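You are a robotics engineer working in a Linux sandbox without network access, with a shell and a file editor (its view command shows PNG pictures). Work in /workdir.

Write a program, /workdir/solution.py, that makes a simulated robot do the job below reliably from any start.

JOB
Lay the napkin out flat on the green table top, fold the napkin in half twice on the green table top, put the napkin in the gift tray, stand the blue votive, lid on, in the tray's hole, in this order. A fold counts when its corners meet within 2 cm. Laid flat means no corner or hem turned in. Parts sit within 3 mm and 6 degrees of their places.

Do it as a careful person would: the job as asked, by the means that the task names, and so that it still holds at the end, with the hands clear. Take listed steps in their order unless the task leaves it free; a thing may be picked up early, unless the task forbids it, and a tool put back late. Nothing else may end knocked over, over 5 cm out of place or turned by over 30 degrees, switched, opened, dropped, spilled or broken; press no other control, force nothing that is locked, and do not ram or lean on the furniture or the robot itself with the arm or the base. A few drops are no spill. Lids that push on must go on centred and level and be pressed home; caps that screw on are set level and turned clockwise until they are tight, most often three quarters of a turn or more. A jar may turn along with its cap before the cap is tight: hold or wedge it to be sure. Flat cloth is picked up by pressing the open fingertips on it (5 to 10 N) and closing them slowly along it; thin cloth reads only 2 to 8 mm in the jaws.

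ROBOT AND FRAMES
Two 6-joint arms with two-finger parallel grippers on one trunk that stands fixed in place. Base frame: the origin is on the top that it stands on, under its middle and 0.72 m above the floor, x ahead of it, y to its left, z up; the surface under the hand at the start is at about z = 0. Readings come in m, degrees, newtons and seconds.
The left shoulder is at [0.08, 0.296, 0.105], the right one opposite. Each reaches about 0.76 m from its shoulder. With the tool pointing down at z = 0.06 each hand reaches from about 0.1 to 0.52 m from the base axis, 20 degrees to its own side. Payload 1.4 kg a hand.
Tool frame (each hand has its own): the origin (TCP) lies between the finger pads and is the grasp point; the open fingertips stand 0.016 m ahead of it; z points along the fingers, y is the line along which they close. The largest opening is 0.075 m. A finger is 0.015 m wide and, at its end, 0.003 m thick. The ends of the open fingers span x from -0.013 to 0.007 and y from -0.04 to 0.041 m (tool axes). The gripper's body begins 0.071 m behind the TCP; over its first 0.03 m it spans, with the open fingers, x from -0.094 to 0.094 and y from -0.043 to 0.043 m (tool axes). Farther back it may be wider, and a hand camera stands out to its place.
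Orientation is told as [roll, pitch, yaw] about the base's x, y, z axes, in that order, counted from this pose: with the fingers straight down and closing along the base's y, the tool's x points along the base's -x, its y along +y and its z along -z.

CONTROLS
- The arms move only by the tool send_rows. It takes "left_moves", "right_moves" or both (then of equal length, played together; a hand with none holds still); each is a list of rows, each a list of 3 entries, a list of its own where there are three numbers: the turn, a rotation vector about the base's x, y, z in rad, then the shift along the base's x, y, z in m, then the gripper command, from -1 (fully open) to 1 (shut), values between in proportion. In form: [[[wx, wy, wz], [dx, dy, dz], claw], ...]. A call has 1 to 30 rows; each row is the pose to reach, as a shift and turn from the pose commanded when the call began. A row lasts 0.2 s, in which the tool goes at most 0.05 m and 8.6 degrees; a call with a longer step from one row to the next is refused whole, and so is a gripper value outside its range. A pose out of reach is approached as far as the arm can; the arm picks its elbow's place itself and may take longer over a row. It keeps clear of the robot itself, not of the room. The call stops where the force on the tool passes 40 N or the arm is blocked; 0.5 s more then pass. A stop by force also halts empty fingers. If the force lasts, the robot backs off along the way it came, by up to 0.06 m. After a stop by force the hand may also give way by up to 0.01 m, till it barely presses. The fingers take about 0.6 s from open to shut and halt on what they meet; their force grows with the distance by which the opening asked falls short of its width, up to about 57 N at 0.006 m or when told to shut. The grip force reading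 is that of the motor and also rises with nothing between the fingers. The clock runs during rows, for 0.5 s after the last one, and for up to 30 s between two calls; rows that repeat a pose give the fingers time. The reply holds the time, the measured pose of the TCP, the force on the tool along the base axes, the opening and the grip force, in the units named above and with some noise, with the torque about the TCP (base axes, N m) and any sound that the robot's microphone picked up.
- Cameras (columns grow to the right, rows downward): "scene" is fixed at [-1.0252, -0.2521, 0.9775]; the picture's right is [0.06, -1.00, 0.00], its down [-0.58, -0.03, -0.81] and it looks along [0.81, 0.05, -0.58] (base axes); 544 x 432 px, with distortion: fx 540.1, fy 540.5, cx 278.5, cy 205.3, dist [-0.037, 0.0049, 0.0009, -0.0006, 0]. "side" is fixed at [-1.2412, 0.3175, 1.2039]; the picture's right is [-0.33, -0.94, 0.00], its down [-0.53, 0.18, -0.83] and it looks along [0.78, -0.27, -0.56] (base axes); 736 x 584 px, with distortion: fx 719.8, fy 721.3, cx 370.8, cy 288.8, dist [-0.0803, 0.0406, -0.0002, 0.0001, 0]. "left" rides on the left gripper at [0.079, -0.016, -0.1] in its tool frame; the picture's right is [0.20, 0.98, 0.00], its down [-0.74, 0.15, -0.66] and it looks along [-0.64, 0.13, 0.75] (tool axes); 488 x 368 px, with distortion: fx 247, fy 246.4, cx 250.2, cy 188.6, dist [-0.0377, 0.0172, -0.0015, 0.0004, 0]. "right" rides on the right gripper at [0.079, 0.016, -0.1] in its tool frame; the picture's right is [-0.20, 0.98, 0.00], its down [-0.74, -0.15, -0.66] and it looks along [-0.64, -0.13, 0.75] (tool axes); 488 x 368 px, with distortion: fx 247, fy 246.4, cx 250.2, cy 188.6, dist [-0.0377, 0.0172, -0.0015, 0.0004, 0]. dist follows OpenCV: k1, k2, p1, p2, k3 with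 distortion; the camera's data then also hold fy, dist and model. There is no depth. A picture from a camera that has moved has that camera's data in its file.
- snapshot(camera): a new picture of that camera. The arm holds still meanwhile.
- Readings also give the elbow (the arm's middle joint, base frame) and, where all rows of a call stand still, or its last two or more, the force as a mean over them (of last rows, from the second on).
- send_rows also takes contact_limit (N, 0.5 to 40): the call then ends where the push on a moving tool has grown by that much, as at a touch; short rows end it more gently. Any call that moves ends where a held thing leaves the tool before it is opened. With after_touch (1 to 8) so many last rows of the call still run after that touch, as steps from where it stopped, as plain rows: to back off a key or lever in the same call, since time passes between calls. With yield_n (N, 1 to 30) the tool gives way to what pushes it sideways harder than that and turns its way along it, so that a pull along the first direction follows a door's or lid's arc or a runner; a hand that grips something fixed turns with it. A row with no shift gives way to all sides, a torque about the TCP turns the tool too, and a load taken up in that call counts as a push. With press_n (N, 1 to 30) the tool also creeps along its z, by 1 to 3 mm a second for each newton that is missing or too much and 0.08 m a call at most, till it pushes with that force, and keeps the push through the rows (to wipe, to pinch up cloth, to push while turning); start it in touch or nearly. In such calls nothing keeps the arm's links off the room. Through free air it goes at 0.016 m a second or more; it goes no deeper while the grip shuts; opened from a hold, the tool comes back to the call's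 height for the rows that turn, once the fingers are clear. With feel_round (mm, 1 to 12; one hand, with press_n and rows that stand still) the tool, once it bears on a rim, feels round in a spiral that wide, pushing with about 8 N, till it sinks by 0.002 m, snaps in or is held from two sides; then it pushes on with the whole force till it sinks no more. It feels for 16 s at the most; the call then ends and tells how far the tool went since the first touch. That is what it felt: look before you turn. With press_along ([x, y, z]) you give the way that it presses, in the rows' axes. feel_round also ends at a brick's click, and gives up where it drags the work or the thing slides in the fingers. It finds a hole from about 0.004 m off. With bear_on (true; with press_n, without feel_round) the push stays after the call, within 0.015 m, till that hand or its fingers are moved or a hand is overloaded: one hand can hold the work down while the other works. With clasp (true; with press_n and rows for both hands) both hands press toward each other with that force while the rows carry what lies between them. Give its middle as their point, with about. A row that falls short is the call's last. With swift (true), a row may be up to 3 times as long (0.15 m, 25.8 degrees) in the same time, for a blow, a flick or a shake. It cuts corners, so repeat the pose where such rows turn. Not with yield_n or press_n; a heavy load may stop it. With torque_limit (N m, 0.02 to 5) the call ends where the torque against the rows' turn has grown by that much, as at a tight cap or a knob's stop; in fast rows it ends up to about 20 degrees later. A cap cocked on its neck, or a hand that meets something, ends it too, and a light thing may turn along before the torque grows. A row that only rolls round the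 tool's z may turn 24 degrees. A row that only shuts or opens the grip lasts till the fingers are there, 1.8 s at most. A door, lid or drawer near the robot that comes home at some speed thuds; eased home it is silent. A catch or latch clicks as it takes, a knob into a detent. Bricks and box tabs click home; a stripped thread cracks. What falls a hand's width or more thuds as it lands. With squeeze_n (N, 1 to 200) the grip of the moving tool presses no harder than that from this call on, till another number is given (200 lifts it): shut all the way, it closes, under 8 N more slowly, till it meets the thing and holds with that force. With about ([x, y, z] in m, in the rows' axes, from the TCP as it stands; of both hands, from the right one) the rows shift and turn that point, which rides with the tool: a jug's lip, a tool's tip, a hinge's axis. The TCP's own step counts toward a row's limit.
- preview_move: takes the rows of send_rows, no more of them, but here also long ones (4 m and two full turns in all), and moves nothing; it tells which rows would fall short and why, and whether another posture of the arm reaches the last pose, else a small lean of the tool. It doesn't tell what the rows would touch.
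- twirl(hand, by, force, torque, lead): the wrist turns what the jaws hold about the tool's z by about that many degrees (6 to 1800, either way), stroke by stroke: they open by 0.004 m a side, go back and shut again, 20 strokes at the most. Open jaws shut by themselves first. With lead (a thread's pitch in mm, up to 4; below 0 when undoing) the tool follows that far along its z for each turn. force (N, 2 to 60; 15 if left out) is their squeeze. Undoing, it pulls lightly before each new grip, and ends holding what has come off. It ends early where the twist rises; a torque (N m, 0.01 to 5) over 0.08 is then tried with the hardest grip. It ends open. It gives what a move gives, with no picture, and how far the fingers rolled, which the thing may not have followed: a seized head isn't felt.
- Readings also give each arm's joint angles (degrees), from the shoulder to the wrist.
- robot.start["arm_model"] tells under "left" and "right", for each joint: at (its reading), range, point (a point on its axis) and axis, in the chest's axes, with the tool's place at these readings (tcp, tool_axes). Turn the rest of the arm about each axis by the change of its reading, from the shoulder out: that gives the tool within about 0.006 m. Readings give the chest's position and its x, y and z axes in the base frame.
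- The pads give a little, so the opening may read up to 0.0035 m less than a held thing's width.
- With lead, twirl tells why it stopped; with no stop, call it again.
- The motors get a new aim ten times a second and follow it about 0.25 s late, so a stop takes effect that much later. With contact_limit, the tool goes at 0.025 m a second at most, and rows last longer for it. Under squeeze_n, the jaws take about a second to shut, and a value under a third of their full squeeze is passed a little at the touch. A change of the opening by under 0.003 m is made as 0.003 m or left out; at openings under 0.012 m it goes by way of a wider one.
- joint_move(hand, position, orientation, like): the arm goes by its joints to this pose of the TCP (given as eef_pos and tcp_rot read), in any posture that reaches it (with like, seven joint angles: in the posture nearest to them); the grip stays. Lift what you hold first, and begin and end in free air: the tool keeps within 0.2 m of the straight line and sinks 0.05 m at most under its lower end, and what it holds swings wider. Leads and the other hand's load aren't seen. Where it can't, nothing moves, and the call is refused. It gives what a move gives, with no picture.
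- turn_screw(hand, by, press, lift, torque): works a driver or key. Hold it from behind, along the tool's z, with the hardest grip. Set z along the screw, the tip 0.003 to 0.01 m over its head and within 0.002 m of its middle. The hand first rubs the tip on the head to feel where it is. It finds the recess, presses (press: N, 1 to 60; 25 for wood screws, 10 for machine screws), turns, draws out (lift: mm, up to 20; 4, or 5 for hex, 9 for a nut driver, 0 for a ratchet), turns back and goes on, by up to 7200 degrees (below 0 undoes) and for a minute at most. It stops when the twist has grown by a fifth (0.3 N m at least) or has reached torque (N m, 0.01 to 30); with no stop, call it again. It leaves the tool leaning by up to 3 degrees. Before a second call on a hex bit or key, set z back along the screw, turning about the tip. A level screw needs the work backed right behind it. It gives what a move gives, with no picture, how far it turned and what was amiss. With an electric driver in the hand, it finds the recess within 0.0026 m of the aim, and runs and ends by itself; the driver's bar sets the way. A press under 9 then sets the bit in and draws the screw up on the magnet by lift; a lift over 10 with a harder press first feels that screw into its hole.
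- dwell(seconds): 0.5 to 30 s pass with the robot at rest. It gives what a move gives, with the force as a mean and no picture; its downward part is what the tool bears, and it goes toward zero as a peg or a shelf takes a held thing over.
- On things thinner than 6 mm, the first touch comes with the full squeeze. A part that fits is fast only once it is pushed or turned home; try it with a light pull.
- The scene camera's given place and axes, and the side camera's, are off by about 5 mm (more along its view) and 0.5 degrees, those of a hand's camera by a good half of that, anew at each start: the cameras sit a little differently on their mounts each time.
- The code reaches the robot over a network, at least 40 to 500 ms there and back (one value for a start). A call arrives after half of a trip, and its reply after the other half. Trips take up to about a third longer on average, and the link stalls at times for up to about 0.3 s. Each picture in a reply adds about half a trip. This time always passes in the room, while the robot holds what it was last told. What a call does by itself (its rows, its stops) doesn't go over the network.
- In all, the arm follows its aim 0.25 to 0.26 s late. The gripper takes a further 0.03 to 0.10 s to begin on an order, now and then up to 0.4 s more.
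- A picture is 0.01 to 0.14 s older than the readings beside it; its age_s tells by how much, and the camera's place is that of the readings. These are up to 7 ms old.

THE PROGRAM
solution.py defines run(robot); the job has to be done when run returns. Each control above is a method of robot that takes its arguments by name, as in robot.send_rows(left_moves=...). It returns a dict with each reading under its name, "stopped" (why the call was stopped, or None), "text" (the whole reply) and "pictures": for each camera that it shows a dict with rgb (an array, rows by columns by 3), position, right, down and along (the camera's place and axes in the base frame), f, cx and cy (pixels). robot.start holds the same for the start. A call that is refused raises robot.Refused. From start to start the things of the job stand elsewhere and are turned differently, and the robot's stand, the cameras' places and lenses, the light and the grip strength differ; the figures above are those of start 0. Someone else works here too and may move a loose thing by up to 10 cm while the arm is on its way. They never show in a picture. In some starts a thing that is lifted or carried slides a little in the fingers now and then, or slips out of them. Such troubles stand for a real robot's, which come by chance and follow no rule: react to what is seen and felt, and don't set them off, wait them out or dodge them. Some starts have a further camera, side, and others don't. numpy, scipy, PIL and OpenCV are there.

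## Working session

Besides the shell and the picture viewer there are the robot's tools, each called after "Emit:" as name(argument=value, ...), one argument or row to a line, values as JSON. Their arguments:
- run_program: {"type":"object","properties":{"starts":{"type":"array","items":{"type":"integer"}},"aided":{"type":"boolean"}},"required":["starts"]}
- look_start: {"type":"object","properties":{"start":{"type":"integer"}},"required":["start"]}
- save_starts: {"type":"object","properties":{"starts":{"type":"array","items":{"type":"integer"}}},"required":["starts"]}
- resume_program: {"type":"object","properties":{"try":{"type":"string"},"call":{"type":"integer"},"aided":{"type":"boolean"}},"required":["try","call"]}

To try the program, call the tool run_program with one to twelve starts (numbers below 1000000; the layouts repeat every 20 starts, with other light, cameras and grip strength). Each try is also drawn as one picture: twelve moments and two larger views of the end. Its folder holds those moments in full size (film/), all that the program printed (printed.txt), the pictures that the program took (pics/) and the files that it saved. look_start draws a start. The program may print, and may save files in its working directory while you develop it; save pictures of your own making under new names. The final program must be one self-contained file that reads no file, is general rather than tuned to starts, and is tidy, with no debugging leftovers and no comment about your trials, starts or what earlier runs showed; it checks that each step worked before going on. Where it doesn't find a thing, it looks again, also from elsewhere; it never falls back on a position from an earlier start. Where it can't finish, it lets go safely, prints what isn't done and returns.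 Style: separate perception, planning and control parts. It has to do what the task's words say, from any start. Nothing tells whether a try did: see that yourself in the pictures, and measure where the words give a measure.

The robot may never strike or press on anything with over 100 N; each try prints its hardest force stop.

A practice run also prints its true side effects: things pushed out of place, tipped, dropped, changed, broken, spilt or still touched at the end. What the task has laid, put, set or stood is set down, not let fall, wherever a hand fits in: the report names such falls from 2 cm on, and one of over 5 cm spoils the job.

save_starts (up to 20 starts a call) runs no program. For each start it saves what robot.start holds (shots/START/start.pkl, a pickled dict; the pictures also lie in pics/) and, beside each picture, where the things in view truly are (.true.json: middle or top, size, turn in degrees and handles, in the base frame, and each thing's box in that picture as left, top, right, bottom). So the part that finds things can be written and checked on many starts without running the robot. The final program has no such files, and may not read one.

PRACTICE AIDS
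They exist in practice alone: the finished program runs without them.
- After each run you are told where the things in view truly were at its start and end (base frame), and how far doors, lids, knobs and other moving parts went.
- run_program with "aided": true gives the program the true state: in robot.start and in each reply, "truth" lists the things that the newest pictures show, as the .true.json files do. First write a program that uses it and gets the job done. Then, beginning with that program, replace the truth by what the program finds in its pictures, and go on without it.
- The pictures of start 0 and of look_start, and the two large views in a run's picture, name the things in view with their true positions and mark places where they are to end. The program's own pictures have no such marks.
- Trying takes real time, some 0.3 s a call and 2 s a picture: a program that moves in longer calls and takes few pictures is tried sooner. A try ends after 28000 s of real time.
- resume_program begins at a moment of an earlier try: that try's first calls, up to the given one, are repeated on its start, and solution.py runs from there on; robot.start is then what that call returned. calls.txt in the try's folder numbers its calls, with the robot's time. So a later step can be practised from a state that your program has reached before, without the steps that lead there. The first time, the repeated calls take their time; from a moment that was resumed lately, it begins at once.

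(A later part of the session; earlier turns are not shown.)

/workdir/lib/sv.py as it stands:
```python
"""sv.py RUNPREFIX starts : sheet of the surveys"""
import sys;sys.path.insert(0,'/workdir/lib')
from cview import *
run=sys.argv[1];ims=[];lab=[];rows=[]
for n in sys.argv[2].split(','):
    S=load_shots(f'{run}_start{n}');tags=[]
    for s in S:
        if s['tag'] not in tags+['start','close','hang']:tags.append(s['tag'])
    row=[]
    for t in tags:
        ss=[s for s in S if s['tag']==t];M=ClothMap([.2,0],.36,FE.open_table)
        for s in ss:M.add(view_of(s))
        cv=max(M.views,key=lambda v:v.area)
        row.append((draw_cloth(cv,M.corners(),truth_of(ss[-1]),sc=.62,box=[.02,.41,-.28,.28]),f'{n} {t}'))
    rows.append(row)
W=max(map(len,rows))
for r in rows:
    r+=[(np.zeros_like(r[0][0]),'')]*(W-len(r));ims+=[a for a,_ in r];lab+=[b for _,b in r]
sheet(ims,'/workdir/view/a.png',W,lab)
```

```bash
cd /workdir; cat src/a_head.py src/k_flatplan.py src/p_job.py
```

```text
import itertools

import cv2
import numpy as np
from scipy import ndimage
from scipy.spatial.distance import cdist
from scipy.spatial.transform import Rotation

HANDS = ("left", "right")
OTHER = {"left": "right", "right": "left"}
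SIGN = {"left": 1, "right": -1}
JOINTS = [0, 1, 3, 4, 5, 6]        # the readings list one more joint, which is fixed
TOOL_DOWN = np.diag([-1.0, 1.0, -1.0])
UP = np.array([0.0, 0.0, 1.0])
TIP = np.array([-0.002, 0.0, 0.016])   # middle of the fingertips, tool frame
FINGER_WIDTH = 0.015
FULL_OPENING = 0.075


class Unfinished(Exception):
    """A step of the job could not be done."""


def turn(vector):
    return Rotation.from_rotvec(vector).as_matrix()


def turn_vector(matrix):
    return Rotation.from_matrix(matrix).as_rotvec()


def unit(v):
    v = np.asarray(v, float)
    return v / (np.linalg.norm(v) + 1e-12)


def heading(angle):
    return np.array([np.cos(angle), np.sin(angle)])


def bearing(v):
    return float(np.arctan2(v[1], v[0]))


def left_of(v):
    return np.array([-v[1], v[0]])


def crossing(a, along_a, b, along_b):
    return a + along_a * np.linalg.solve(np.c_[along_a, along_b], b - a)[0]


def wrap(angle, period=2 * np.pi):
    return (angle + period / 2) % period - period / 2


def at_height(xy, z):
    return np.array([xy[0], xy[1], z], float)


def tool_axes(yaw, lean=(0.0, 0.0)):
    """Fingers down, turned by yaw, then leant so that they point toward `lean` (its length in rad)."""
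    return turn([lean[1], -lean[0], 0.0]) @ turn(UP * yaw) @ TOOL_DOWN


def yaw_of(axes):
    """The yaw of the tool once its lean is taken out."""
    tilt = unit(np.cross(-UP, axes[:, 2])) * np.arccos(np.clip(-axes[2, 2], -1, 1))
    return bearing(-(turn(-tilt) @ axes)[:, 0])


def claw_for(opening):
    return float(np.clip(1.0 - 2.0 * opening / FULL_OPENING, -1.0, 1.0))


def tip_over(xy, z, axes):
    """Where the middle of the fingertips is when their lowest part is above `xy` at height z."""
    return at_height(xy, z) + axes[:, 0] * np.clip(axes[2, 0] / 0.2, -1, 1) * FINGER_WIDTH / 2


class Pose:
    """Where a thing's underside is and how the thing is turned; `fit` is the share of its outline that was seen there."""

    def __init__(self, place, axes=np.eye(3), fit=0.0):
        self.place, self.axes, self.fit = np.array(place, float), axes, fit

    def at(self, points):
        return self.place + np.asarray(points) @ self.axes.T

    def within(self, frame):
        return Pose(frame.axes.T @ (self.place - frame.place), frame.axes.T @ self.axes, self.fit)

    def carried_by(self, frame):
        return Pose(frame.at(self.place), frame.axes @ self.axes, self.fit)

    @property
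    def tilt(self):
        return float(np.arccos(np.clip(self.axes[2, 2], -1, 1)))
class Lay:
    """A way to lay the cloth down: the held edge passes through `point`, with that share of it on the first hold's
    side, and the rest trails from it in the direction `trail`."""

    def __init__(self, point, share, trail, worth=1.0):
        self.point, self.share, self.trail, self.worth = np.array(point), share, np.radians(trail), worth
        self.line = self.trail - np.pi / 2
        self.hands = HANDS if abs(trail) < 90 else HANDS[::-1]

    def places(self, width):
        return [self.point + (s - self.share) * width * heading(self.line) for s in (0, 1)]


SQUARE_LAY = Lay([0.064, 0.0], 0.5, 0)       # between the mast and the sill
FAR_LAY = Lay([0.35, 0.0], 0.5, 180)
SLANT_LAYS = [[Lay([0.115, -0.085 * sense], side, 55 * sense), Lay([0.09, -0.02 * sense], side, 38 * sense, 0.9),
               Lay([0.075, 0.07 * sense], side, 15 * sense, 0.75), Lay(FAR_LAY.point, 0.5, 180, 0.55)]
              for side, sense in ((0, 1), (1, -1))]       # these leave the edge at the held corner within easy reach


class Spread:
    """Two holds on one edge, the cloth lying to the left of the way from the first to the second. They are
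    surely `width` apart on the cloth, and at most `widest`. `promise` tells how much spreading them will do."""

    def __init__(self, holds, width, widest, promise, lays):
        self.holds, self.width, self.widest, self.promise, self.lays = holds, width, widest, promise, lays
        self.carry = self.lay = None

    def plan(self, arms):
        """Chooses how to lay the cloth down and how to hold it; returns the worth of that."""
        line, best = bearing(self.holds[1].point - self.holds[0].point), 0.0
        for lay in self.lays:
            swing = wrap(lay.line - line)
            if abs(swing) < np.radians(115) and lay.worth > best:
                goals = [hold.moved(place, swing + wrap(line + back - hold.line))
                         for hold, place, back in zip(self.holds, lay.places(self.widest), (0.0, np.pi))]
                carry = Carry(arms, dict(zip(lay.hands, self.holds)), dict(zip(lay.hands, goals)))
                worth = lay.worth / (1 + 0.04 * carry.cost)
                if worth > best:
                    best, self.carry, self.lay = worth, carry, lay
        return self.promise * best

    def region(self):
        """Points all over where the cloth will lie."""
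        first, second = self.lay.places(self.widest + 0.04)
        return np.array([at_height(first + (second - first) * a + heading(self.lay.trail) * SIDE * b, 0.0)
                         for a in np.linspace(0, 1, 5) for b in np.linspace(0, 1, 5) if a in (0, 1) or b in (0, 0.5, 1)])


def corner_spreads(napkin, corners):
    """Spreads by two corners that may be neighbours: they lay the napkin out."""
    for a, b in itertools.permutations(corners, 2):
        apart, line = np.linalg.norm(b.point - a.point), bearing(b.point - a.point)
        holds = Hold.at_corner(a, 0), Hold.at_corner(b, 1)
        askew = max(abs(wrap(holds[0].line - line)), abs(wrap(holds[1].line - line - np.pi)))
        if not 0.2 < apart < SIDE + 0.015 or askew > np.radians(60):
            continue
        edge = napkin.edge_from(a, 0)
        off = np.linalg.norm(edge - b.point, axis=1)
        whole = len(edge) > 0 and off.min() < 0.01 and np.argmin(off) * TopView.CELL > SIDE - 0.02
        stripes_agree = (a.hemmed_side, b.hemmed_side) == ((0, 1) if a.hem == b.hem else (1, 0))
        if whole or stripes_agree:
            promise = (a.score * b.score) ** 0.3 * (1.6 if whole else 0.9) * (1.0 if stripes_agree else 0.55)
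            width = SIDE if whole and stripes_agree else min(apart, SIDE)
            yield Spread(holds, width, SIDE, promise / (1 + 0.3 * askew), [SQUARE_LAY])


def edge_spreads(napkin, corners):
    """Spreads by a corner and a place farther along one of its edges: they bare the edge on its other side."""
    for corner, side in itertools.product(corners, (0, 1)):
        edge, sense = napkin.edge_from(corner, side), 1 - 2 * side
        distance = np.linalg.norm(edge - corner.point, axis=1)
        for width in (0.17, 0.2, 0.23, 0.26):
            i = np.argmax(distance > width) if len(edge) else 0
            if not 20 < i < len(edge) - 5:
                break
            line, tangent = bearing(edge[i] - corner.point), bearing(edge[i + 5] - edge[i - 20])
            bend = sense * wrap(line - bearing(corner.sides[side]))
            if np.radians(-15) < bend < np.radians(36):
                holds = Hold.at_corner(corner, side), Hold(edge[i], tangent + sense * 0.75 * np.pi, line + np.pi)
                promise = corner.score ** 0.6 * (1.0 - 0.6 * width) * (1 - (bend / np.radians(48)) ** 2)
                yield Spread(holds[::sense], width, width, promise, SLANT_LAYS[side])


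def outermost(napkin, direction, line):
    """A hold at the end of the cloth that lies farthest in that direction."""
    points = napkin.points[:, :2]
    point = points[np.argmax(points @ heading(direction))]
    return Hold(point, bearing(points[np.linalg.norm(points - point, axis=1) < 0.06].mean(0) - point), line)


def blind_spreads(napkin):
    """Spreads by the two ends of a heap: a corner then hangs lowest, and comes to lie open toward the robot."""
    for line in np.radians([90, 70, 110, 50, 130, 30, 150]):
        holds = outermost(napkin, line + np.pi, line), outermost(napkin, line, line + np.pi)
        apart = np.linalg.norm(holds[1].point - holds[0].point)
        if apart > 0.17:
            yield Spread(holds, min(apart, SIDE), SIDE + 0.03, 0.25 + 0.3 * min(apart, SIDE), [FAR_LAY])


def best_spread(napkin, arms, missed):
    """The most promising spread that the arms can make, or None. Pinches near the `missed` points have failed."""
    heaped = napkin.area < 0.31 * SIDE ** 2
    corners = [c for c in napkin.corners() if c.score > (0.9 if heaped else 0.2)][:6]
    spreads = [*corner_spreads(napkin, corners), *edge_spreads(napkin, corners), *blind_spreads(napkin)]
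    for spread in spreads:
        spread.promise *= 0.6 ** sum(np.linalg.norm(hold.point - point) < 0.02 for hold in spread.holds for point in missed)
    best, best_worth = None, 0.1
    for spread in sorted(spreads, key=lambda s: -s.promise):
        if spread.promise > best_worth:
            worth = spread.plan(arms)
            if worth > best_worth:
                best, best_worth = spread, worth
    return best


def best_streak(napkin, arms, missed):
    """The hand and the pinch for picking the cloth up by one end, or None."""
    options = []
    for direction, (hand, arm) in itertools.product(YAWS[::3], arms.items()):
        hold = outermost(napkin, direction, direction)
        grips = Grips(arm, hold)
        if len(grips.q):
            stale = sum(np.linalg.norm(hold.point - point) < 0.02 for point in missed)
            outlying = np.linalg.norm(hold.point - napkin.points[:, :2].mean(0))
            options.append((0.2 * grips.costs[0] + stale - 5 * outlying, hand, hold.pinch(grips.axes[0])))
    return min(options, key=lambda option: option[0])[1:] if options else None
class Job:
    """The steps of the job, each checked by looking."""

    ROUNDS, TRIES = 7, 4

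    def __init__(self, motion, eyes):
        self.motion, self.eyes = motion, eyes
        self.hands, self.parts = Hands(motion, eyes), Parts(motion, eyes)
        self.tray = self.votive = self.lid = None

    def survey(self, region):
        """Looks at the napkin, which is expected in that region, until its whole outline has been seen."""
        napkin = ClothMap([0.2, 0.0], 0.4, self.eyes.open_table)
        middle = region[:, 1].mean()
        targets = {h: region[SIGN[h] * (region[:, 1] - middle) > -0.03] for h in HANDS}
        for count in range(4):
            for view in self.eyes.look(targets):
                napkin.add(view)
            rim = napkin.unseen_rim()
            if napkin.area < 0.004:
                targets = {h: disc_points([0.2, SIGN[h] * (0.1 + 0.08 * count)], 0.22) for h in HANDS}
            elif len(rim) < 60:
                break
            else:
                targets = {self.parts.nearest_hand(np.median(rim, axis=0)): rim[::len(rim) // 24]}
        if napkin.area < 0.004:
            raise Unfinished("the napkin was not found")
        return napkin

    def survey_anew(self):
        scene = ClothView(self.eyes.picture("scene"), [0.2, 0.0], 0.4, self.eyes.open_table, z=0.02)
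        return self.survey(disc_points(np.median(scene.points[scene.cloth], axis=0) if scene.area > 0.002 else [0.2, 0.0], 0.17))

    @staticmethod
    def lies_flat(napkin):
        box = napkin.quadrangle()
        sides = np.linalg.norm(box - np.roll(box, 1, 0), axis=1)
        corners = [c.point for c in napkin.corners() if c.score > 0.15]
        return (napkin.area > 0.92 * SIDE ** 2 and np.all(np.abs(sides - SIDE) < 0.016) and len(corners) >= 4
                and cdist(box, corners).min(1).max() < 0.016)

    def flatten(self, napkin):
        missed = []
        for _ in range(self.ROUNDS):
            if self.lies_flat(napkin):
                break
            spread = best_spread(napkin, self.motion.arms, missed)
            streak = None if spread else best_streak(napkin, self.motion.arms, missed)
            if spread and self.hands.spread(spread, napkin):
                napkin, missed = self.survey(spread.region()), []
            elif streak and self.hands.streak(*streak, napkin):
                napkin, missed = self.survey(disc_points([0.22, 0.0], 0.2)), []
            elif spread or streak:
                missed += [hold.point for hold in spread.holds] if spread else [streak[1].place]
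                napkin = self.survey_anew()
            else:
                raise Unfinished("the napkin is out of reach")
        return napkin

    def fold(self, plan, napkin):
        fold = plan(napkin.quadrangle())
        done = self.hands.fold(fold, napkin)
        end = fold.lay[-1]
        length = np.linalg.norm(fold.pinches["left"].place - fold.pinches["right"].place) + 0.06
        region = np.array([at_height(end.centre + a * length / 2 * heading(end.line) + b * heading(fold.trail), 0.0)
                           for a in np.linspace(-1, 1, 5) for b in (-0.02, 0.07, 0.16)])
        return done, self.survey(region)

    def find_tray(self):
        self.tray = self.parts.search("tray", lambda view: view.tray(), 0.15, self.tray)[0]

    def see_tray(self, view):
        self.tray = view.tray(self.tray) or view.tray() or self.tray
        return self.tray

    def put_in_tray(self, napkin):
        self.find_tray()
        hand = self.parts.nearest_hand(self.tray.place)
        self.hands.park(OTHER[hand])
        delivery = Delivery(self.motion.arms[hand], napkin.quadrangle(), self.tray)
        if delivery.slide:
            self.hands.slide(hand, delivery, napkin)
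            napkin = self.survey(disc_points(delivery.slide_end.point[:2] - 0.065 * heading(delivery.yaw), 0.12))
            self.hands.park(OTHER[hand])
            delivery = Delivery(self.motion.arms[hand], napkin.quadrangle(), self.tray)
        return self.hands.deliver(hand, delivery, napkin, self.tray, lambda: self.see_tray(self.parts.see(hand)))

    def move_part(self, shape, pose, fin_yaw, target, clear, hover, force, home):
        """Takes the lid or the votive and seats it at the place that `target` tells, from a picture or from memory.
        Returns whether it has been let go there."""
        parts, hand = self.parts, self.parts.nearest_hand(pose.place)
        cost, q = part_grip(self.motion.arms[hand], shape, pose, fin_yaw)
        held = parts.take(hand, shape, pose, q) if np.isfinite(cost) else None
        if held is None:
            return False
        for _ in range(3):
            if parts.carry(hand, shape, held, target(None), clear):
                held, place = parts.lower(hand, shape, held, target, [hover, hover])
                if place is not None and parts.seat(hand, held, place, force, home):
                    parts.let_go(hand, shape)
                    return True
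            if not parts.holds(hand, shape):
                break
        parts.set_back(hand, shape, held, pose.place)
        return False

    def lid_seat(self, view):
        found = view and (view.round_thing_near(VOTIVE, self.votive) or view.round_thing(VOTIVE))
        self.votive = found or self.votive
        return self.votive.place + UP * LID_SEAT if found or not view else None

    def hole_floor(self, view):
        hole = view and view.hole(self.see_tray(view))
        return (hole.place if hole else self.tray.at(HOLE_MIDDLE)) + UP * (TRAY_FLOOR - HOLE_MIDDLE[2])

    def put_lid_on(self):
        parts = self.parts
        for _ in range(self.TRIES):
            self.votive = parts.search("votive", lambda view: view.round_thing(VOTIVE), 0.03, self.votive)[0]
            self.lid, view = parts.search("lid", lambda view: view.round_thing(LID), 0.03, self.lid)
            if self.move_part(LID, self.lid, view.fin_yaw(self.lid), self.lid_seat, 0.088, 0.02, 10, -0.002):
                shut = parts.see(parts.nearest_hand(self.votive.place)).round_thing_near(SHUT_VOTIVE, self.votive)
                if shut:
                    self.votive = shut
                    return
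        raise Unfinished("the lid is not on the votive")

    def stand_votive(self):
        parts = self.parts
        for _ in range(self.TRIES):
            self.find_tray()
            self.votive = parts.search("votive", lambda view: view.round_thing(SHUT_VOTIVE), 0.03, self.votive)[0]
            if self.move_part(SHUT_VOTIVE, self.votive, None, self.hole_floor, 0.058, 0.036, 6, 0.005):
                view = parts.see(parts.nearest_hand(self.tray.place))
                place = self.hole_floor(None)
                standing = view.round_thing_near(SHUT_VOTIVE, Pose(place))
                if standing and np.linalg.norm(standing.place - place) < 0.01:
                    return
        raise Unfinished("the votive does not stand in the tray's hole")
```

```bash
cd /workdir; cat src/m_hands.py src/j_grip.py
```

```text
class Hands:
    """What the hands do with cloth."""

    PINCH_PRESS, RELEASE_PRESS, SQUEEZE = 6, 3, 52
    THINNEST, TIGHT = 0.0004, 0.0045       # openings: with any cloth, and with all layers clamped
    FARTHEST = 0.38                        # hanging cloth stays in front of the sill

    def __init__(self, motion, eyes):
        self.motion, self.eyes = motion, eyes

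    def park(self, hand, aside=0.12, roll=0.0):
        """Takes the hand out of the other one's way, to that far outside its own foot."""
        motion, arm = self.motion, self.motion.arms[hand]
        point = at_height(arm.chain.foot + [0.15, SIGN[hand] * aside], 0.15)
        motion.travel({hand: arm.reach(point, arm.easy_axes(point, arm.facing(point) + roll)[None])[0][0]}, FULL_OPENING)

    def holds_cloth(self, *hands):
        return all(self.THINNEST < self.motion.reading(h, "opening") < 0.02 for h in hands)

    def easy_move(self, hand, point, yaw):
        """A move to the point with a yaw as near to that one as the wrist allows."""
        arm, point = self.motion.arms[hand], np.array(point, float)
        facing = arm.facing(point)
        return Move(point, arm.easy_axes(point, facing + np.clip(wrap(yaw - facing), -1.9, 1.9)))

    def through(self, stages, **options):
        """Takes both hands through the stages; returns whether they got there with the cloth."""
        return not self.motion.go({h: [stage[h] for stage in stages] for h in HANDS}, **options) and self.holds_cloth(*HANDS)

    def press(self, moves, force, speed=0.18, **options):
        """Sets the fingers on the table just below them and plays the moves, keeping up their push."""
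        motion = self.motion
        paths = motion.plan(moves, speed, least_rows=3)[0]
        motion.play({h: [(motion.aimed_joints(h), motion.opening[h])] * 5 + path for h, path in paths.items()},
                    rest=1, press_n=force, press_along=[0, 0, -1], **options)

    def hover(self, pinches):
        """Brings the open hands above their pinches."""
        postures, neighbour = {}, None
        for hand, pinch in pinches.items():
            arm = self.motion.arms[hand]
            q, reached = arm.reach(at_height(pinch.place, 0.004), pinch.axes[None])
            postures[hand], miss = arm.follow(at_height(pinch.place, 0.07), pinch.axes, q[0], neighbour)
            neighbour = arm.balls(postures[hand])
            if not reached[0] or miss > 0.02:
                return False
        return not self.motion.travel(postures, FULL_OPENING, floor=0.06)

    def look_again(self, hand, pinch, napkin):
        """Aims the pinch anew from close by. Returns whether the cloth is still where it was."""
        view = self.eyes.picture(hand)
        if pinch.corner:
            corners = ClothView(view, pinch.corner.point, 0.08, self.eyes.open_table).corners()
            offsets = [c.point - pinch.corner.point for c in corners if c.score > 0.6 * pinch.corner.score]
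            offset = min(offsets, key=np.linalg.norm, default=np.ones(2))
            if np.linalg.norm(offset) < 0.012:
                pinch.place = pinch.place + offset
                return True
        return not napkin.has_moved(view, 0.02 if napkin.area < 0.31 * SIDE ** 2 else 0.007)

    def come_down(self, pinches, napkin):
        """Brings the open fingers down onto the cloth. With a map of the napkin, the hands look first."""
        if not self.hover(pinches) or napkin and not all(self.look_again(h, p, napkin) for h, p in pinches.items()):
            return False
        return not self.motion.go({h: [Move(tip_over(p.place, z, p.axes), p.axes, p.opening) for z in (0.02, 0.006)]
                                   for h, p in pinches.items()}, speed=0.12, least_rows=2)

    def pinch(self, pinches, napkin=None):
        """Pinches up the cloth; returns whether all the hands hold it."""
        motion = self.motion
        if not self.come_down(pinches, napkin):
            return False
        self.press({h: [Move(motion.aim(h)[0] + at_height(p.gather, 0.0) * share, opening=p.opening * (1 - share))
                        for share in (0.5, 1.0)] for h, p in pinches.items()}, self.PINCH_PRESS, squeeze_n=self.SQUEEZE)
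        return self.holds_cloth(*pinches)

    def unpinch(self, pinches, wider=0.014):
        """Undoes pinches on the table, the fingers wiping the cloth back to where they took it from."""
        motion = self.motion
        self.press({h: [Move(motion.aim(h)[0] - at_height(p.gather, 0.0) * share * (1 + wider / p.opening),
                             opening=(p.opening + wider) * share) for share in (0.4, 0.7, 1.0)] for h, p in pinches.items()},
                   self.RELEASE_PRESS)

    def put_down(self, pinches):
        """Lowers whatever the hands hold to the table and lets go."""
        motion = self.motion
        shut = {h: p for h, p in pinches.items() if motion.opening[h] < 0.02}
        if shut and all(motion.aim(h)[0][2] < 0.02 for h in shut):
            return self.unpinch(shut, wider=0.004)
        for hand in sorted(shut, key=self.holds_cloth):
            point, axes = motion.aim(hand)
            if self.holds_cloth(hand):
                motion.go({hand: self.easy_move(hand, [np.clip(point[0] - point[2], 0.14, 0.28), point[1], 0.012], yaw_of(axes))})
            motion.go({hand: Move(opening=Hold.OPENING)}, least_rows=3)
            self.park(hand)

    def streak(self, hand, pinch, napkin):
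        """Hangs the cloth from one pinch and draws it out across the middle of the table."""
        motion, sign = self.motion, SIGN[hand]
        self.park(OTHER[hand])
        if self.pinch({hand: pinch}, napkin):
            point, axes = motion.aim(hand)
            way = [at_height(point, 0.12)] + [[0.22, sign * y, z] for y, z in ((-0.14, 0.4), (0.0, 0.2), (0.13, 0.04), (0.17, 0.012))]
            if not motion.go({hand: [self.easy_move(hand, place, yaw_of(axes)) for place in way]}, speed=0.22):
                motion.go({hand: Move(opening=Hold.OPENING)}, least_rows=3)
                return True
        self.put_down({hand: pinch})
        return False

    def spread(self, spread, napkin):
        """Hangs the cloth from two pinches, draws it taut and lays it down."""
        if self.pinch(spread.carry.take, napkin) and self._hang_and_lay(spread):
            self.unpinch(spread.carry.lay)
            return True
        self.put_down(spread.carry.take)
        return False

    def _hang_and_lay(self, spread):
        motion, carry, trail = self.motion, spread.carry, heading(spread.lay.trail)
        points, yaws = {h: motion.aim(h)[0] for h in HANDS}, {h: yaw_of(motion.aim(h)[1]) for h in HANDS}
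        ends = {h: p.place + p.gather for h, p in carry.lay.items()}
        taken, laid = (points["left"] - points["right"])[:2], ends["left"] - ends["right"]
        middle, end = (points["left"] + points["right"])[:2] / 2, (ends["left"] + ends["right"]) / 2
        widest = np.linalg.norm(laid) - 0.002
        gap = max(widest - (spread.widest - spread.width), min(np.linalg.norm(taken), widest))
        swing = wrap(bearing(laid) - bearing(taken))

        def both(centre, z, gap, done=1.0):
            """The hands that share of the way through their turn; one that would be too far swings round the other."""
            across = gap * heading(bearing(taken) + done * swing)
            places = {h: centre + SIGN[h] * across / 2 for h in HANDS}
            near, far = sorted(HANDS, key=lambda h: places[h][0])
            places[near][0] = np.clip(places[near][0], 0.07, self.FARTHEST)
            ahead = min(abs(across[0]), self.FARTHEST - places[near][0])
            places[far] = places[near] + [ahead, SIGN[far] * np.sign(across[1]) * np.sqrt(gap ** 2 - ahead ** 2)]
            back = wrap(bearing(places["left"] - places["right"]) - bearing(across))
            return {h: self.easy_move(h, at_height(places[h], z), yaws[h] + done * carry.turns[h] + back) for h in HANDS}

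        over, top = np.array([0.21, end[1] + 0.15 * trail[1]]), 0.3 if spread.lay is SQUARE_LAY else 0.34
        first_gap = min(np.linalg.norm(taken), gap)
        if not self.through([{h: Move(points[h] + UP * 0.04) for h in HANDS}, both((2 * middle + over) / 3, 0.15, first_gap, 0.35),
                             both((middle + 2 * over) / 3, 0.24, (first_gap + gap) / 2, 0.7), both(over, top, gap)], speed=0.2):
            return False
        if gap < widest - 0.004:
            taut = not self.through([both(over, top, widest)], contact_limit=7)
            gap = min(np.linalg.norm(motion.tip("left")[0] - motion.tip("right")[0]) - 0.008, widest) if taut else widest
        lowest = {h: Move(tip_over(end + SIGN[h] * gap / 2 * unit(laid), 0.008, p.axes), p.axes) for h, p in carry.lay.items()}
        low = {h: Move(move.point + at_height(0.009 * trail, 0.008), move.axes) for h, move in lowest.items()}
        return (self.through([both(end + 0.304 * trail, top - 0.017, gap)], speed=0.15, rest=3) and self.through(
            [both(end + 0.254 * trail, 0.24, gap), both(end + 0.044 * trail, 0.035, gap), low, lowest], speed=0.15))

    def pinch_layers(self, hand, pinch, tilted, napkin):
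        """Pinches up two layers. Their loop has a flat top that would keep the jaws apart,
        so it is laid over by tilting the hand before they shut."""
        motion = self.motion
        if not self.come_down({hand: pinch}, napkin):
            return False
        self.press({hand: [Move(opening=opening) for opening in (0.6 * pinch.opening, 0.011)]}, self.PINCH_PRESS + 2)
        place = motion.aim(hand)[0]
        leaning = Move(at_height(place - 0.004 * tilted[:, 2], 0.0095), tilted)
        for _ in range(3):
            motion.go({hand: [Move(at_height(place, 0.005), pinch.axes), Move(opening=0.014), leaning, Move(opening=0.0)]},
                      squeeze_n=self.SQUEEZE)
            if motion.reading(hand, "opening") < self.TIGHT:
                break
        return self.holds_cloth(hand) and not motion.go({hand: Move(at_height(place, 0.014))})

    def pinch_in_turn(self, fold, napkin):
        """For pinches too close for two upright hands: the right hand goes first and stays tilted out of the way."""
        tilted = Abreast(fold.centre, fold.line, 0.0, -2, 42, fold.inward).axes("right")
        self.park("left", aside=-0.02, roll=-1.6)
        return self.pinch_layers("right", fold.pinches["right"], tilted, napkin) and self.pinch({"left": fold.pinches["left"]})

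    def fold(self, fold, napkin):
        """Makes the fold; returns whether the cloth was held till it lay on the table."""
        motion = self.motion
        if self.pinch_in_turn(fold, napkin) if fold.inward else self.pinch(fold.pinches, napkin):
            gap = np.linalg.norm((motion.tip("left")[0] - motion.tip("right")[0])[:2]) + (0.002 if fold.inward else 0.006)
            lift, lay = ([{h: stage.move(h, gap) for h in HANDS} for stage in stages] for stages in (fold.lift, fold.lay))
            if self.through(lift, speed=0.13, rest=2) and self.through(lay, speed=0.15):
                back = at_height(-heading(fold.trail), 0.0)
                motion.go({h: Move(motion.aim(h)[0] + 0.012 * back, opening=0.025) for h in HANDS}, least_rows=4)
                motion.go({h: [Move(motion.aim(h)[0] + 0.025 * back + UP * z) for z in (0.003, 0.06)] for h in HANDS}, speed=0.1)
                return True
        self.put_down(fold.pinches)
        return False

    def slide(self, hand, delivery, napkin):
        """Draws the folded napkin along the table under the fingertips."""
        if self.come_down({hand: delivery.slide}, napkin):
            end = delivery.slide_end
            self.press({hand: Move(at_height(end.point, self.motion.aim(hand)[0][2]), end.axes)}, self.RELEASE_PRESS, speed=0.07)

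    def deliver(self, hand, delivery, napkin, tray, find_tray):
        """Draws the folded napkin into the tray, which `find_tray` finds again on the way."""
        motion = self.motion
        if self.pinch({hand: delivery.pinch}, napkin) and not motion.go({hand: delivery.approach(tray)}, speed=0.15, rest=1):
            tray = find_tray()
            if self.holds_cloth(hand) and not motion.go({hand: delivery.entry(tray)}, speed=0.15):
                turned = yaw_of(motion.aim(hand)[1]) - delivery.yaw
                gather = turn(UP * turned)[:2, :2] @ delivery.pinch.gather
                self.unpinch({hand: Pinch(motion.aim(hand)[0], None, delivery.OPENING, gather)}, wider=0.004)
                return True
        self.put_down({hand: delivery.pinch})
        return False
YAWS = np.radians(np.arange(0, 360, 15))


class Pinch:
    """How a hand pinches up cloth: it comes down at `place` and shifts by `gather` while it shuts.
    `corner` is the corner of the cloth that it is aimed at, if any."""

    def __init__(self, place, axes, opening, gather=(0.0, 0.0), corner=None):
        self.place, self.axes, self.opening = np.array(place[:2]), axes, opening
        self.gather, self.corner = np.array(gather), corner


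class Hold:
    """A place to pinch the cloth: the point where two edges meet, and the direction half way between them.
    The cloth will be pulled taut from there along `line`; `care` tells how much it matters to close along that."""

    OPENING = 0.036

    def __init__(self, point, inward, line, care=0.0, margin=0.014, corner=None):
        self.point, self.inward, self.line = np.array(point[:2]), inward, line
        self.care, self.margin, self.corner = care, margin, corner
        self.normals = np.array([heading(inward - np.pi / 4), heading(inward + np.pi / 4)])

    @classmethod
    def at_corner(cls, corner, side):
        return cls(corner.point, bearing(corner.inward), bearing(corner.sides[side]), 2.5, 0.009, corner)

    def moved(self, point, angle):
        return Hold(point, self.inward + angle, self.line + angle, 0.0, self.margin)

    def gather(self, yaw):
        """How the hand moves while it shuts, so that neither finger pulls at the rest of the cloth."""
        closing = np.stack([-np.sin(yaw), np.cos(yaw)], -1)
        return self.OPENING / 2 * np.abs(closing @ self.normals.T) @ self.normals

    def open_place(self, yaw):
        return self.point + self.margin * self.normals.sum(0) + self.gather(yaw)

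    def pinch(self, axes):
        yaw = yaw_of(axes)
        return Pinch(self.open_place(yaw), axes, self.OPENING, self.gather(yaw), self.corner)


class Grips:
    """The postures in which a hand has both fingertips on the table at a hold, cheapest first."""

    LEANS = np.radians([0, 8, -8, 16, -16, 24, -24, 31, -31, 38, -38, 45, -45])

    def __init__(self, arm, hold):
        self.yaws = YAWS + hold.line
        index, leans = (x.ravel() for x in np.meshgrid(np.arange(len(YAWS)), self.LEANS))
        axes = turn(self.yaws[index, None] * UP) @ TOOL_DOWN @ turn(leans[:, None] * [0.0, 1.0, 0.0])
        q, reached = arm.reach(np.c_[hold.open_place(self.yaws[index]), np.full(len(index), 0.004)], axes)
        clearance = arm.clearance(q, None)
        costs = (leans / np.radians(28)) ** 2 + hold.care * np.cos(YAWS[index]) ** 2
        costs += 0.3 * (q[:, 5] / np.radians(100)) ** 4 + 40 * np.maximum(0.01 - clearance, 0)
        order = [i for i in np.argsort(costs) if reached[i] and clearance[i] > 0.001]
        self.q, self.axes, self.index, self.costs = q[order], axes[order], index[order], costs[order]


def paired_grips(arms, grips):
    """For each two yaws (left, right): the least cost of grips that leave room between the arms, and these grips."""
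    left, right, count = grips["left"], grips["right"], len(YAWS)
    costs, choice = np.full((count, count), np.inf), np.zeros((count, count, 2), int)
    if len(left.q) and len(right.q):
        radii, a, b = arms["left"].chain.ball_radius, arms["left"].balls(left.q), arms["right"].balls(right.q)
        apart = cdist(a.reshape(-1, 3), b.reshape(-1, 3)).reshape(len(a), len(radii), len(b), len(radii))
        room = (apart - radii[:, None, None] - radii).min((1, 3)) - Arm.NEIGHBOUR_MARGIN - 0.02
        total = np.where(room > 0, left.costs[:, None] + right.costs + 15 * np.maximum(0.02 - room, 0), np.inf)
        i, j = np.unravel_index(np.argsort(-total, axis=None), total.shape)
        costs[left.index[i], right.index[j]], choice[left.index[i], right.index[j]] = total[i, j], np.c_[i, j]
    return costs, choice


class Carry:
    """Pinches that take the cloth at `holds` and lay it down at `goals`, each hand turning with it.
    `cost` is infinite if there are none."""

    TWIST_COST = 0.4        # for a hand that turns one step more or less than the cloth

    def __init__(self, arms, holds, goals):
        self.turns = {h: goals[h].line - holds[h].line for h in HANDS}
        take, lay = ({h: Grips(arms[h], places[h]) for h in HANDS} for places in (holds, goals))
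        (take_costs, take_choice), (lay_costs, lay_choice) = paired_grips(arms, take), paired_grips(arms, lay)
        for axis, hand in enumerate(HANDS):
            start, end = arms[hand].facing(holds[hand].point), arms[hand].facing(goals[hand].point)
            wound_up = np.abs(wrap(take[hand].yaws - start) + self.turns[hand] + start - end) > np.radians(170)
            np.moveaxis(take_costs, axis, 0)[wound_up] = np.inf
        twists = list(itertools.product((0, -1, 1, -2, 2), repeat=2))
        totals = np.array([take_costs + np.roll(lay_costs, np.negative(t), (0, 1)) + self.TWIST_COST * np.dot(t, t)
                           for t in twists])
        twist, *first = np.unravel_index(np.argmin(totals), totals.shape)
        self.cost = float(totals.min())
        if np.isfinite(self.cost):
            last = (np.array(first) + twists[twist]) % len(YAWS)
            self.take = {h: holds[h].pinch(take[h].axes[i]) for h, i in zip(HANDS, take_choice[tuple(first)])}
            self.lay = {h: goals[h].pinch(lay[h].axes[i]) for h, i in zip(HANDS, lay_choice[tuple(last)])}
```

```bash
cd /workdir; python lib/sv.py 054 106,107,108; cp view/a.png view/b.png; python lib/sv.py 054 109,110,111; cat lib/exp.py lib/cview.py
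```

```text
"""development wrappers: logging of every step"""
from dev import *
import dev
L,Rr=HANDS
class Spy:
    def __init__(s,rb): s.rb=rb;s.start=rb.start;s.Refused=rb.Refused;s.n=0
    def __getattr__(s,k):
        f=getattr(s.rb,k)
        def g(**o):
            r=f(**o);s.n+=1
            st=r.get('stopped');short=[l for l in r.get('text','').split('\n') if 'short' in l or 'keep' in l or 'sound' in l.lower()]
            if (st and 'contact_limit' not in o) or short: log('   !',k,r.get('clock'),(st or '')[:160],[x[:200] for x in short])
            return r
        return g
def wrapm(obj,name,after,before=None):
    f=getattr(obj,name)
    def g(*a,**k):
        if before:before(*a,**k)
        r=f(*a,**k)
        if after:after(r,*a,**k)
        return r
    setattr(obj,name,g)
def mm(x):return (1000*np.asarray(x)).round().astype(int).tolist()
def spread_of(P): return round(1000*cdist(P[:,:2],P[:,:2]).max())
def fold_gaps(P):
    d=np.linalg.norm(P[:,:2]-np.roll(P,-1,0)[:,:2],axis=1);return mm(d[::2] if d[::2].sum()<d[1::2].sum() else d[1::2])
def setup(robot,resume=None):
    st=robot.start;spy=Spy(robot);m=Motion(spy,MODEL)
    if st['clock']>0:
        K=pickle.load(open(f'/workdir/runs/{resume}/calib.pkl','rb'))
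        for h in HANDS:
            o=m.reply[h+'_opening'];m.opening[h]=0 if o<.012 else o
        e=DevEyes.__new__(DevEyes);e.motion=m;e.shots=[];e.tag='';e.truth=st.get('truth');e.tints,room,e.calibration=K
        e.cameras=e.calibration.cameras;e.room=Room(room.table_back,[a.chain.foot for a in m.arms.values()])
        for h,a in e.calibration.arms.items():m.arms[h].offset,m.arms[h].base,m.arms[h].room=a.offset,a.base,e.room
        e.calibration.arms=m.arms
    else: e=DevEyes(m,st)
    J=Job(m,e);H=J.hands;P=J.parts;n=[0];clock=lambda:f"t{m.reply['clock']:.0f} #{spy.n}";K={};J.K=K;J.clock=clock
    def tr(r,c):
        for t in e.truth or []:
            if 'centre' in t:K[t['name'][-3:]]=t
    wrapm(e,'picture',tr)
    def pre(*a,**k): e.tag=f's{n[0]}';n[0]+=1
    def sv(M,*a,**k):
        pickle.dump((e.tints,e.room,e.calibration),open('calib.pkl','wb'));T=K.get('kin');cs=M.corners();out=[]
        for c in cs:
            t='-'
            if T:
                Q=np.array(T['own_corners']);G=c.eye+(Q-c.eye)*((c.eye[2]-.001)/(c.eye[2]-Q[:,2:]));d=np.linalg.norm(G[:,:2]-c.point,axis=1)
                if d.min()<.012:t=int(d.argmin())
            if c.score>.2 or t!='-':out.append(f"{c.score:.2f}{'W' if c.hem else 'O'}{c.hemmed_side}:{t}")
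        box=M.quadrangle()
        log('SURVEY',e.tag,clock(),'views',len(M.views),'area %.2f'%(M.area/SIDE**2),mm(np.linalg.norm(box-np.roll(box,-1,0),axis=1)),T and T['lies_open'],*out)
        if T:Q=np.array(T['own_corners']);log('    true',mm(Q),mm(np.linalg.norm(Q-np.roll(Q,-1,0),axis=1)),spread_of(Q))
        e.tag='close'
    wrapm(J,'survey',sv,pre)
    def pl(r,ps,*a):
        for h,p in ps.items():log('   pinch',h[0],clock(),mm(p.place),'lean %.0f yaw %.0f'%(np.degrees(np.arcsin(p.axes[2,0])),np.degrees(yaw_of(p.axes))),'tip',mm(m.tip(h)[0]),m.reply[h+'_opening'],'OK' if r else 'FAIL')
    wrapm(H,'pinch',pl)
    wrapm(H,'pinch_layers',lambda r,h,p,*a:log('   layers',clock(),mm(p.place),'tip',mm(m.tip(h)[0]),m.reply[h+'_opening'],m.reply[h+'_gripper_force'],r))
    wrapm(H,'look_again',lambda r,h,*a:r or log('   moved',h));wrapm(H,'hover',lambda r,ps:r or log('   no hover'))
    def sp(s,*a):
        log('SPREAD',''.join('C' if x.corner else 'p' for x in s.holds),'promise %.2f width %.3f-%.3f trail %.0f cost %.2f'%(s.promise,s.width,s.widest,np.degrees(s.lay.trail),s.carry.cost),
            [mm(x.point) for x in s.holds],'askew',[round(np.degrees(wrap(yaw_of(s.carry.take[h].axes)+np.pi/2-x.line,np.pi))) for h,x in zip(s.lay.hands,s.holds)])
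    wrapm(H,'spread',lambda r,*a:r or log(' spread FAILED',clock()),sp)
    wrapm(H,'streak',lambda r,*a:log(' streak done',r,clock()),lambda h,*a:log('STREAK',h))
    wrapm(H,'fold',lambda r,*a:log(' fold done',r,clock()),lambda *a:log('FOLD',clock()))
    wrapm(H,'deliver',lambda r,*a:log(' deliver done',r,clock()),lambda *a:log('DELIVER',clock()))
    wrapm(H,'through',lambda r,st,**k:r or 'contact_limit' in k or log('   through failed',m.reply['left_opening'],m.reply['right_opening'],mm(m.tip(L)[0]),mm(m.tip(Rr)[0])))
    def gl(r,goals,*a,**k):
        if r and 'contact_limit' not in k:log('   go:',r[:60],{h[0]:mm(m.aim(h)[0]) for h in goals})
        if k.get('contact_limit')==7:log('   stretch',bool(r),mm(m.tip(L)[0]-m.tip(Rr)[0]),m.reply['left_force'],m.reply['right_force'])
    wrapm(m,'go',gl);wrapm(m,'travel',lambda r,h,*a,**k:r and log('   travel:',list(h),r[:60]))
    def st(tag,r=None):log('  ',tag,clock(),r,'tip',mm(m.tip(Rr)[0]),m.reply['right_opening'],*[f"{k} {mm(K[k]['centre'])} {K[k]['tilt']}" for k in('lid','dle') if k in K])
    wrapm(P,'search',lambda r,name,*a:st('found '+name,mm(r[0].place)),lambda name,*a:setattr(e,'tag','find'+name[0]))
    wrapm(P,'take',lambda r,*a:st('took',r and mm(r.place)),lambda *a:setattr(e,'tag','take'))
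    wrapm(P,'carry',lambda r,*a:r or st('carry failed'))
    wrapm(P,'lower',lambda r,*a:st('lowered',(mm(r[0].place),None if r[1] is None else mm(r[1]))),lambda *a:setattr(e,'tag','lower'))
    wrapm(P,'seat',lambda r,h,held,place,*a:st('seated',(r,mm(P.height(h,held)-place[2]))),lambda *a:setattr(e,'tag','seat'))
    wrapm(P,'set_back',lambda r,*a:st('set back'))
    return J
from dev import *
from draw import sheet
class FakeEyes(Eyes):
    def __init__(s,dy=0):
        class Rb: start=S0
        s.motion=Motion(Rb,MODEL);s.calibration=type('K',(),dict(extent=np.array([-.052,.446,-1.005+dy,.366+dy])))
FE=FakeEyes()
def draw_cloth(cv,corners=(),T=None,sc=1.0,box=None,txt=True):
    im=cv.layer(cv.view.rgb).copy();im[~cv.seen]//=2
    im=cv2.resize(im,None,fx=sc,fy=sc,interpolation=cv2.INTER_CUBIC)
    im=np.ascontiguousarray(im.transpose(1,0,2)[::-1,::-1]);N=im.shape[0]
    def px(p): q=(np.asarray(p[:2])-cv.origin)/cv.CELL*sc;return (int(N-1-q[1]),int(N-1-q[0]))
    for c in corners:
        col=(255,255,0) if c.score>.5 else (0,255,255) if c.score>.25 else (90,90,90)
        for k,s in enumerate(c.sides): cv2.line(im,px(c.point),px(c.point+s*.02),(0,0,0) if k==c.hemmed_side and c.score>.25 else col,1,cv2.LINE_AA)
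        if c.score>.1 and txt: cv2.putText(im,f"{c.score:.2f}{'W' if c.hem else 'O'}",tuple(np.add(px(c.point-c.inward*.016),[-20,4]).tolist()),0,.38,col,1,cv2.LINE_AA)
    if T:
        for k,p in enumerate(T['own_corners']):
            p=np.array(p);e=cv.view.place;g=e+(p-e)*(e[2]-cv.z)/(e[2]-p[2]);q=px(g);cv2.circle(im,q,2,(0,0,255),-1);cv2.putText(im,f'{k}'+(f'^{p[2]*1000:.0f}' if p[2]>.005 else ''),(q[0]+4,q[1]-3),0,.38,(0,0,255),1,cv2.LINE_AA)
    if box is not None:
        a,b=px([box[1],box[3]]),px([box[0],box[2]]);im=im[max(a[1],0):b[1],max(a[0],0):b[0]]
    return im
```

View /workdir/view/b.png

```text
read_image /workdir/view/b.png failed: ret.returncode=1, ret.stderr=b'convert: the picture is 4511x726 pixels; each side may be at most 4096\n'
```

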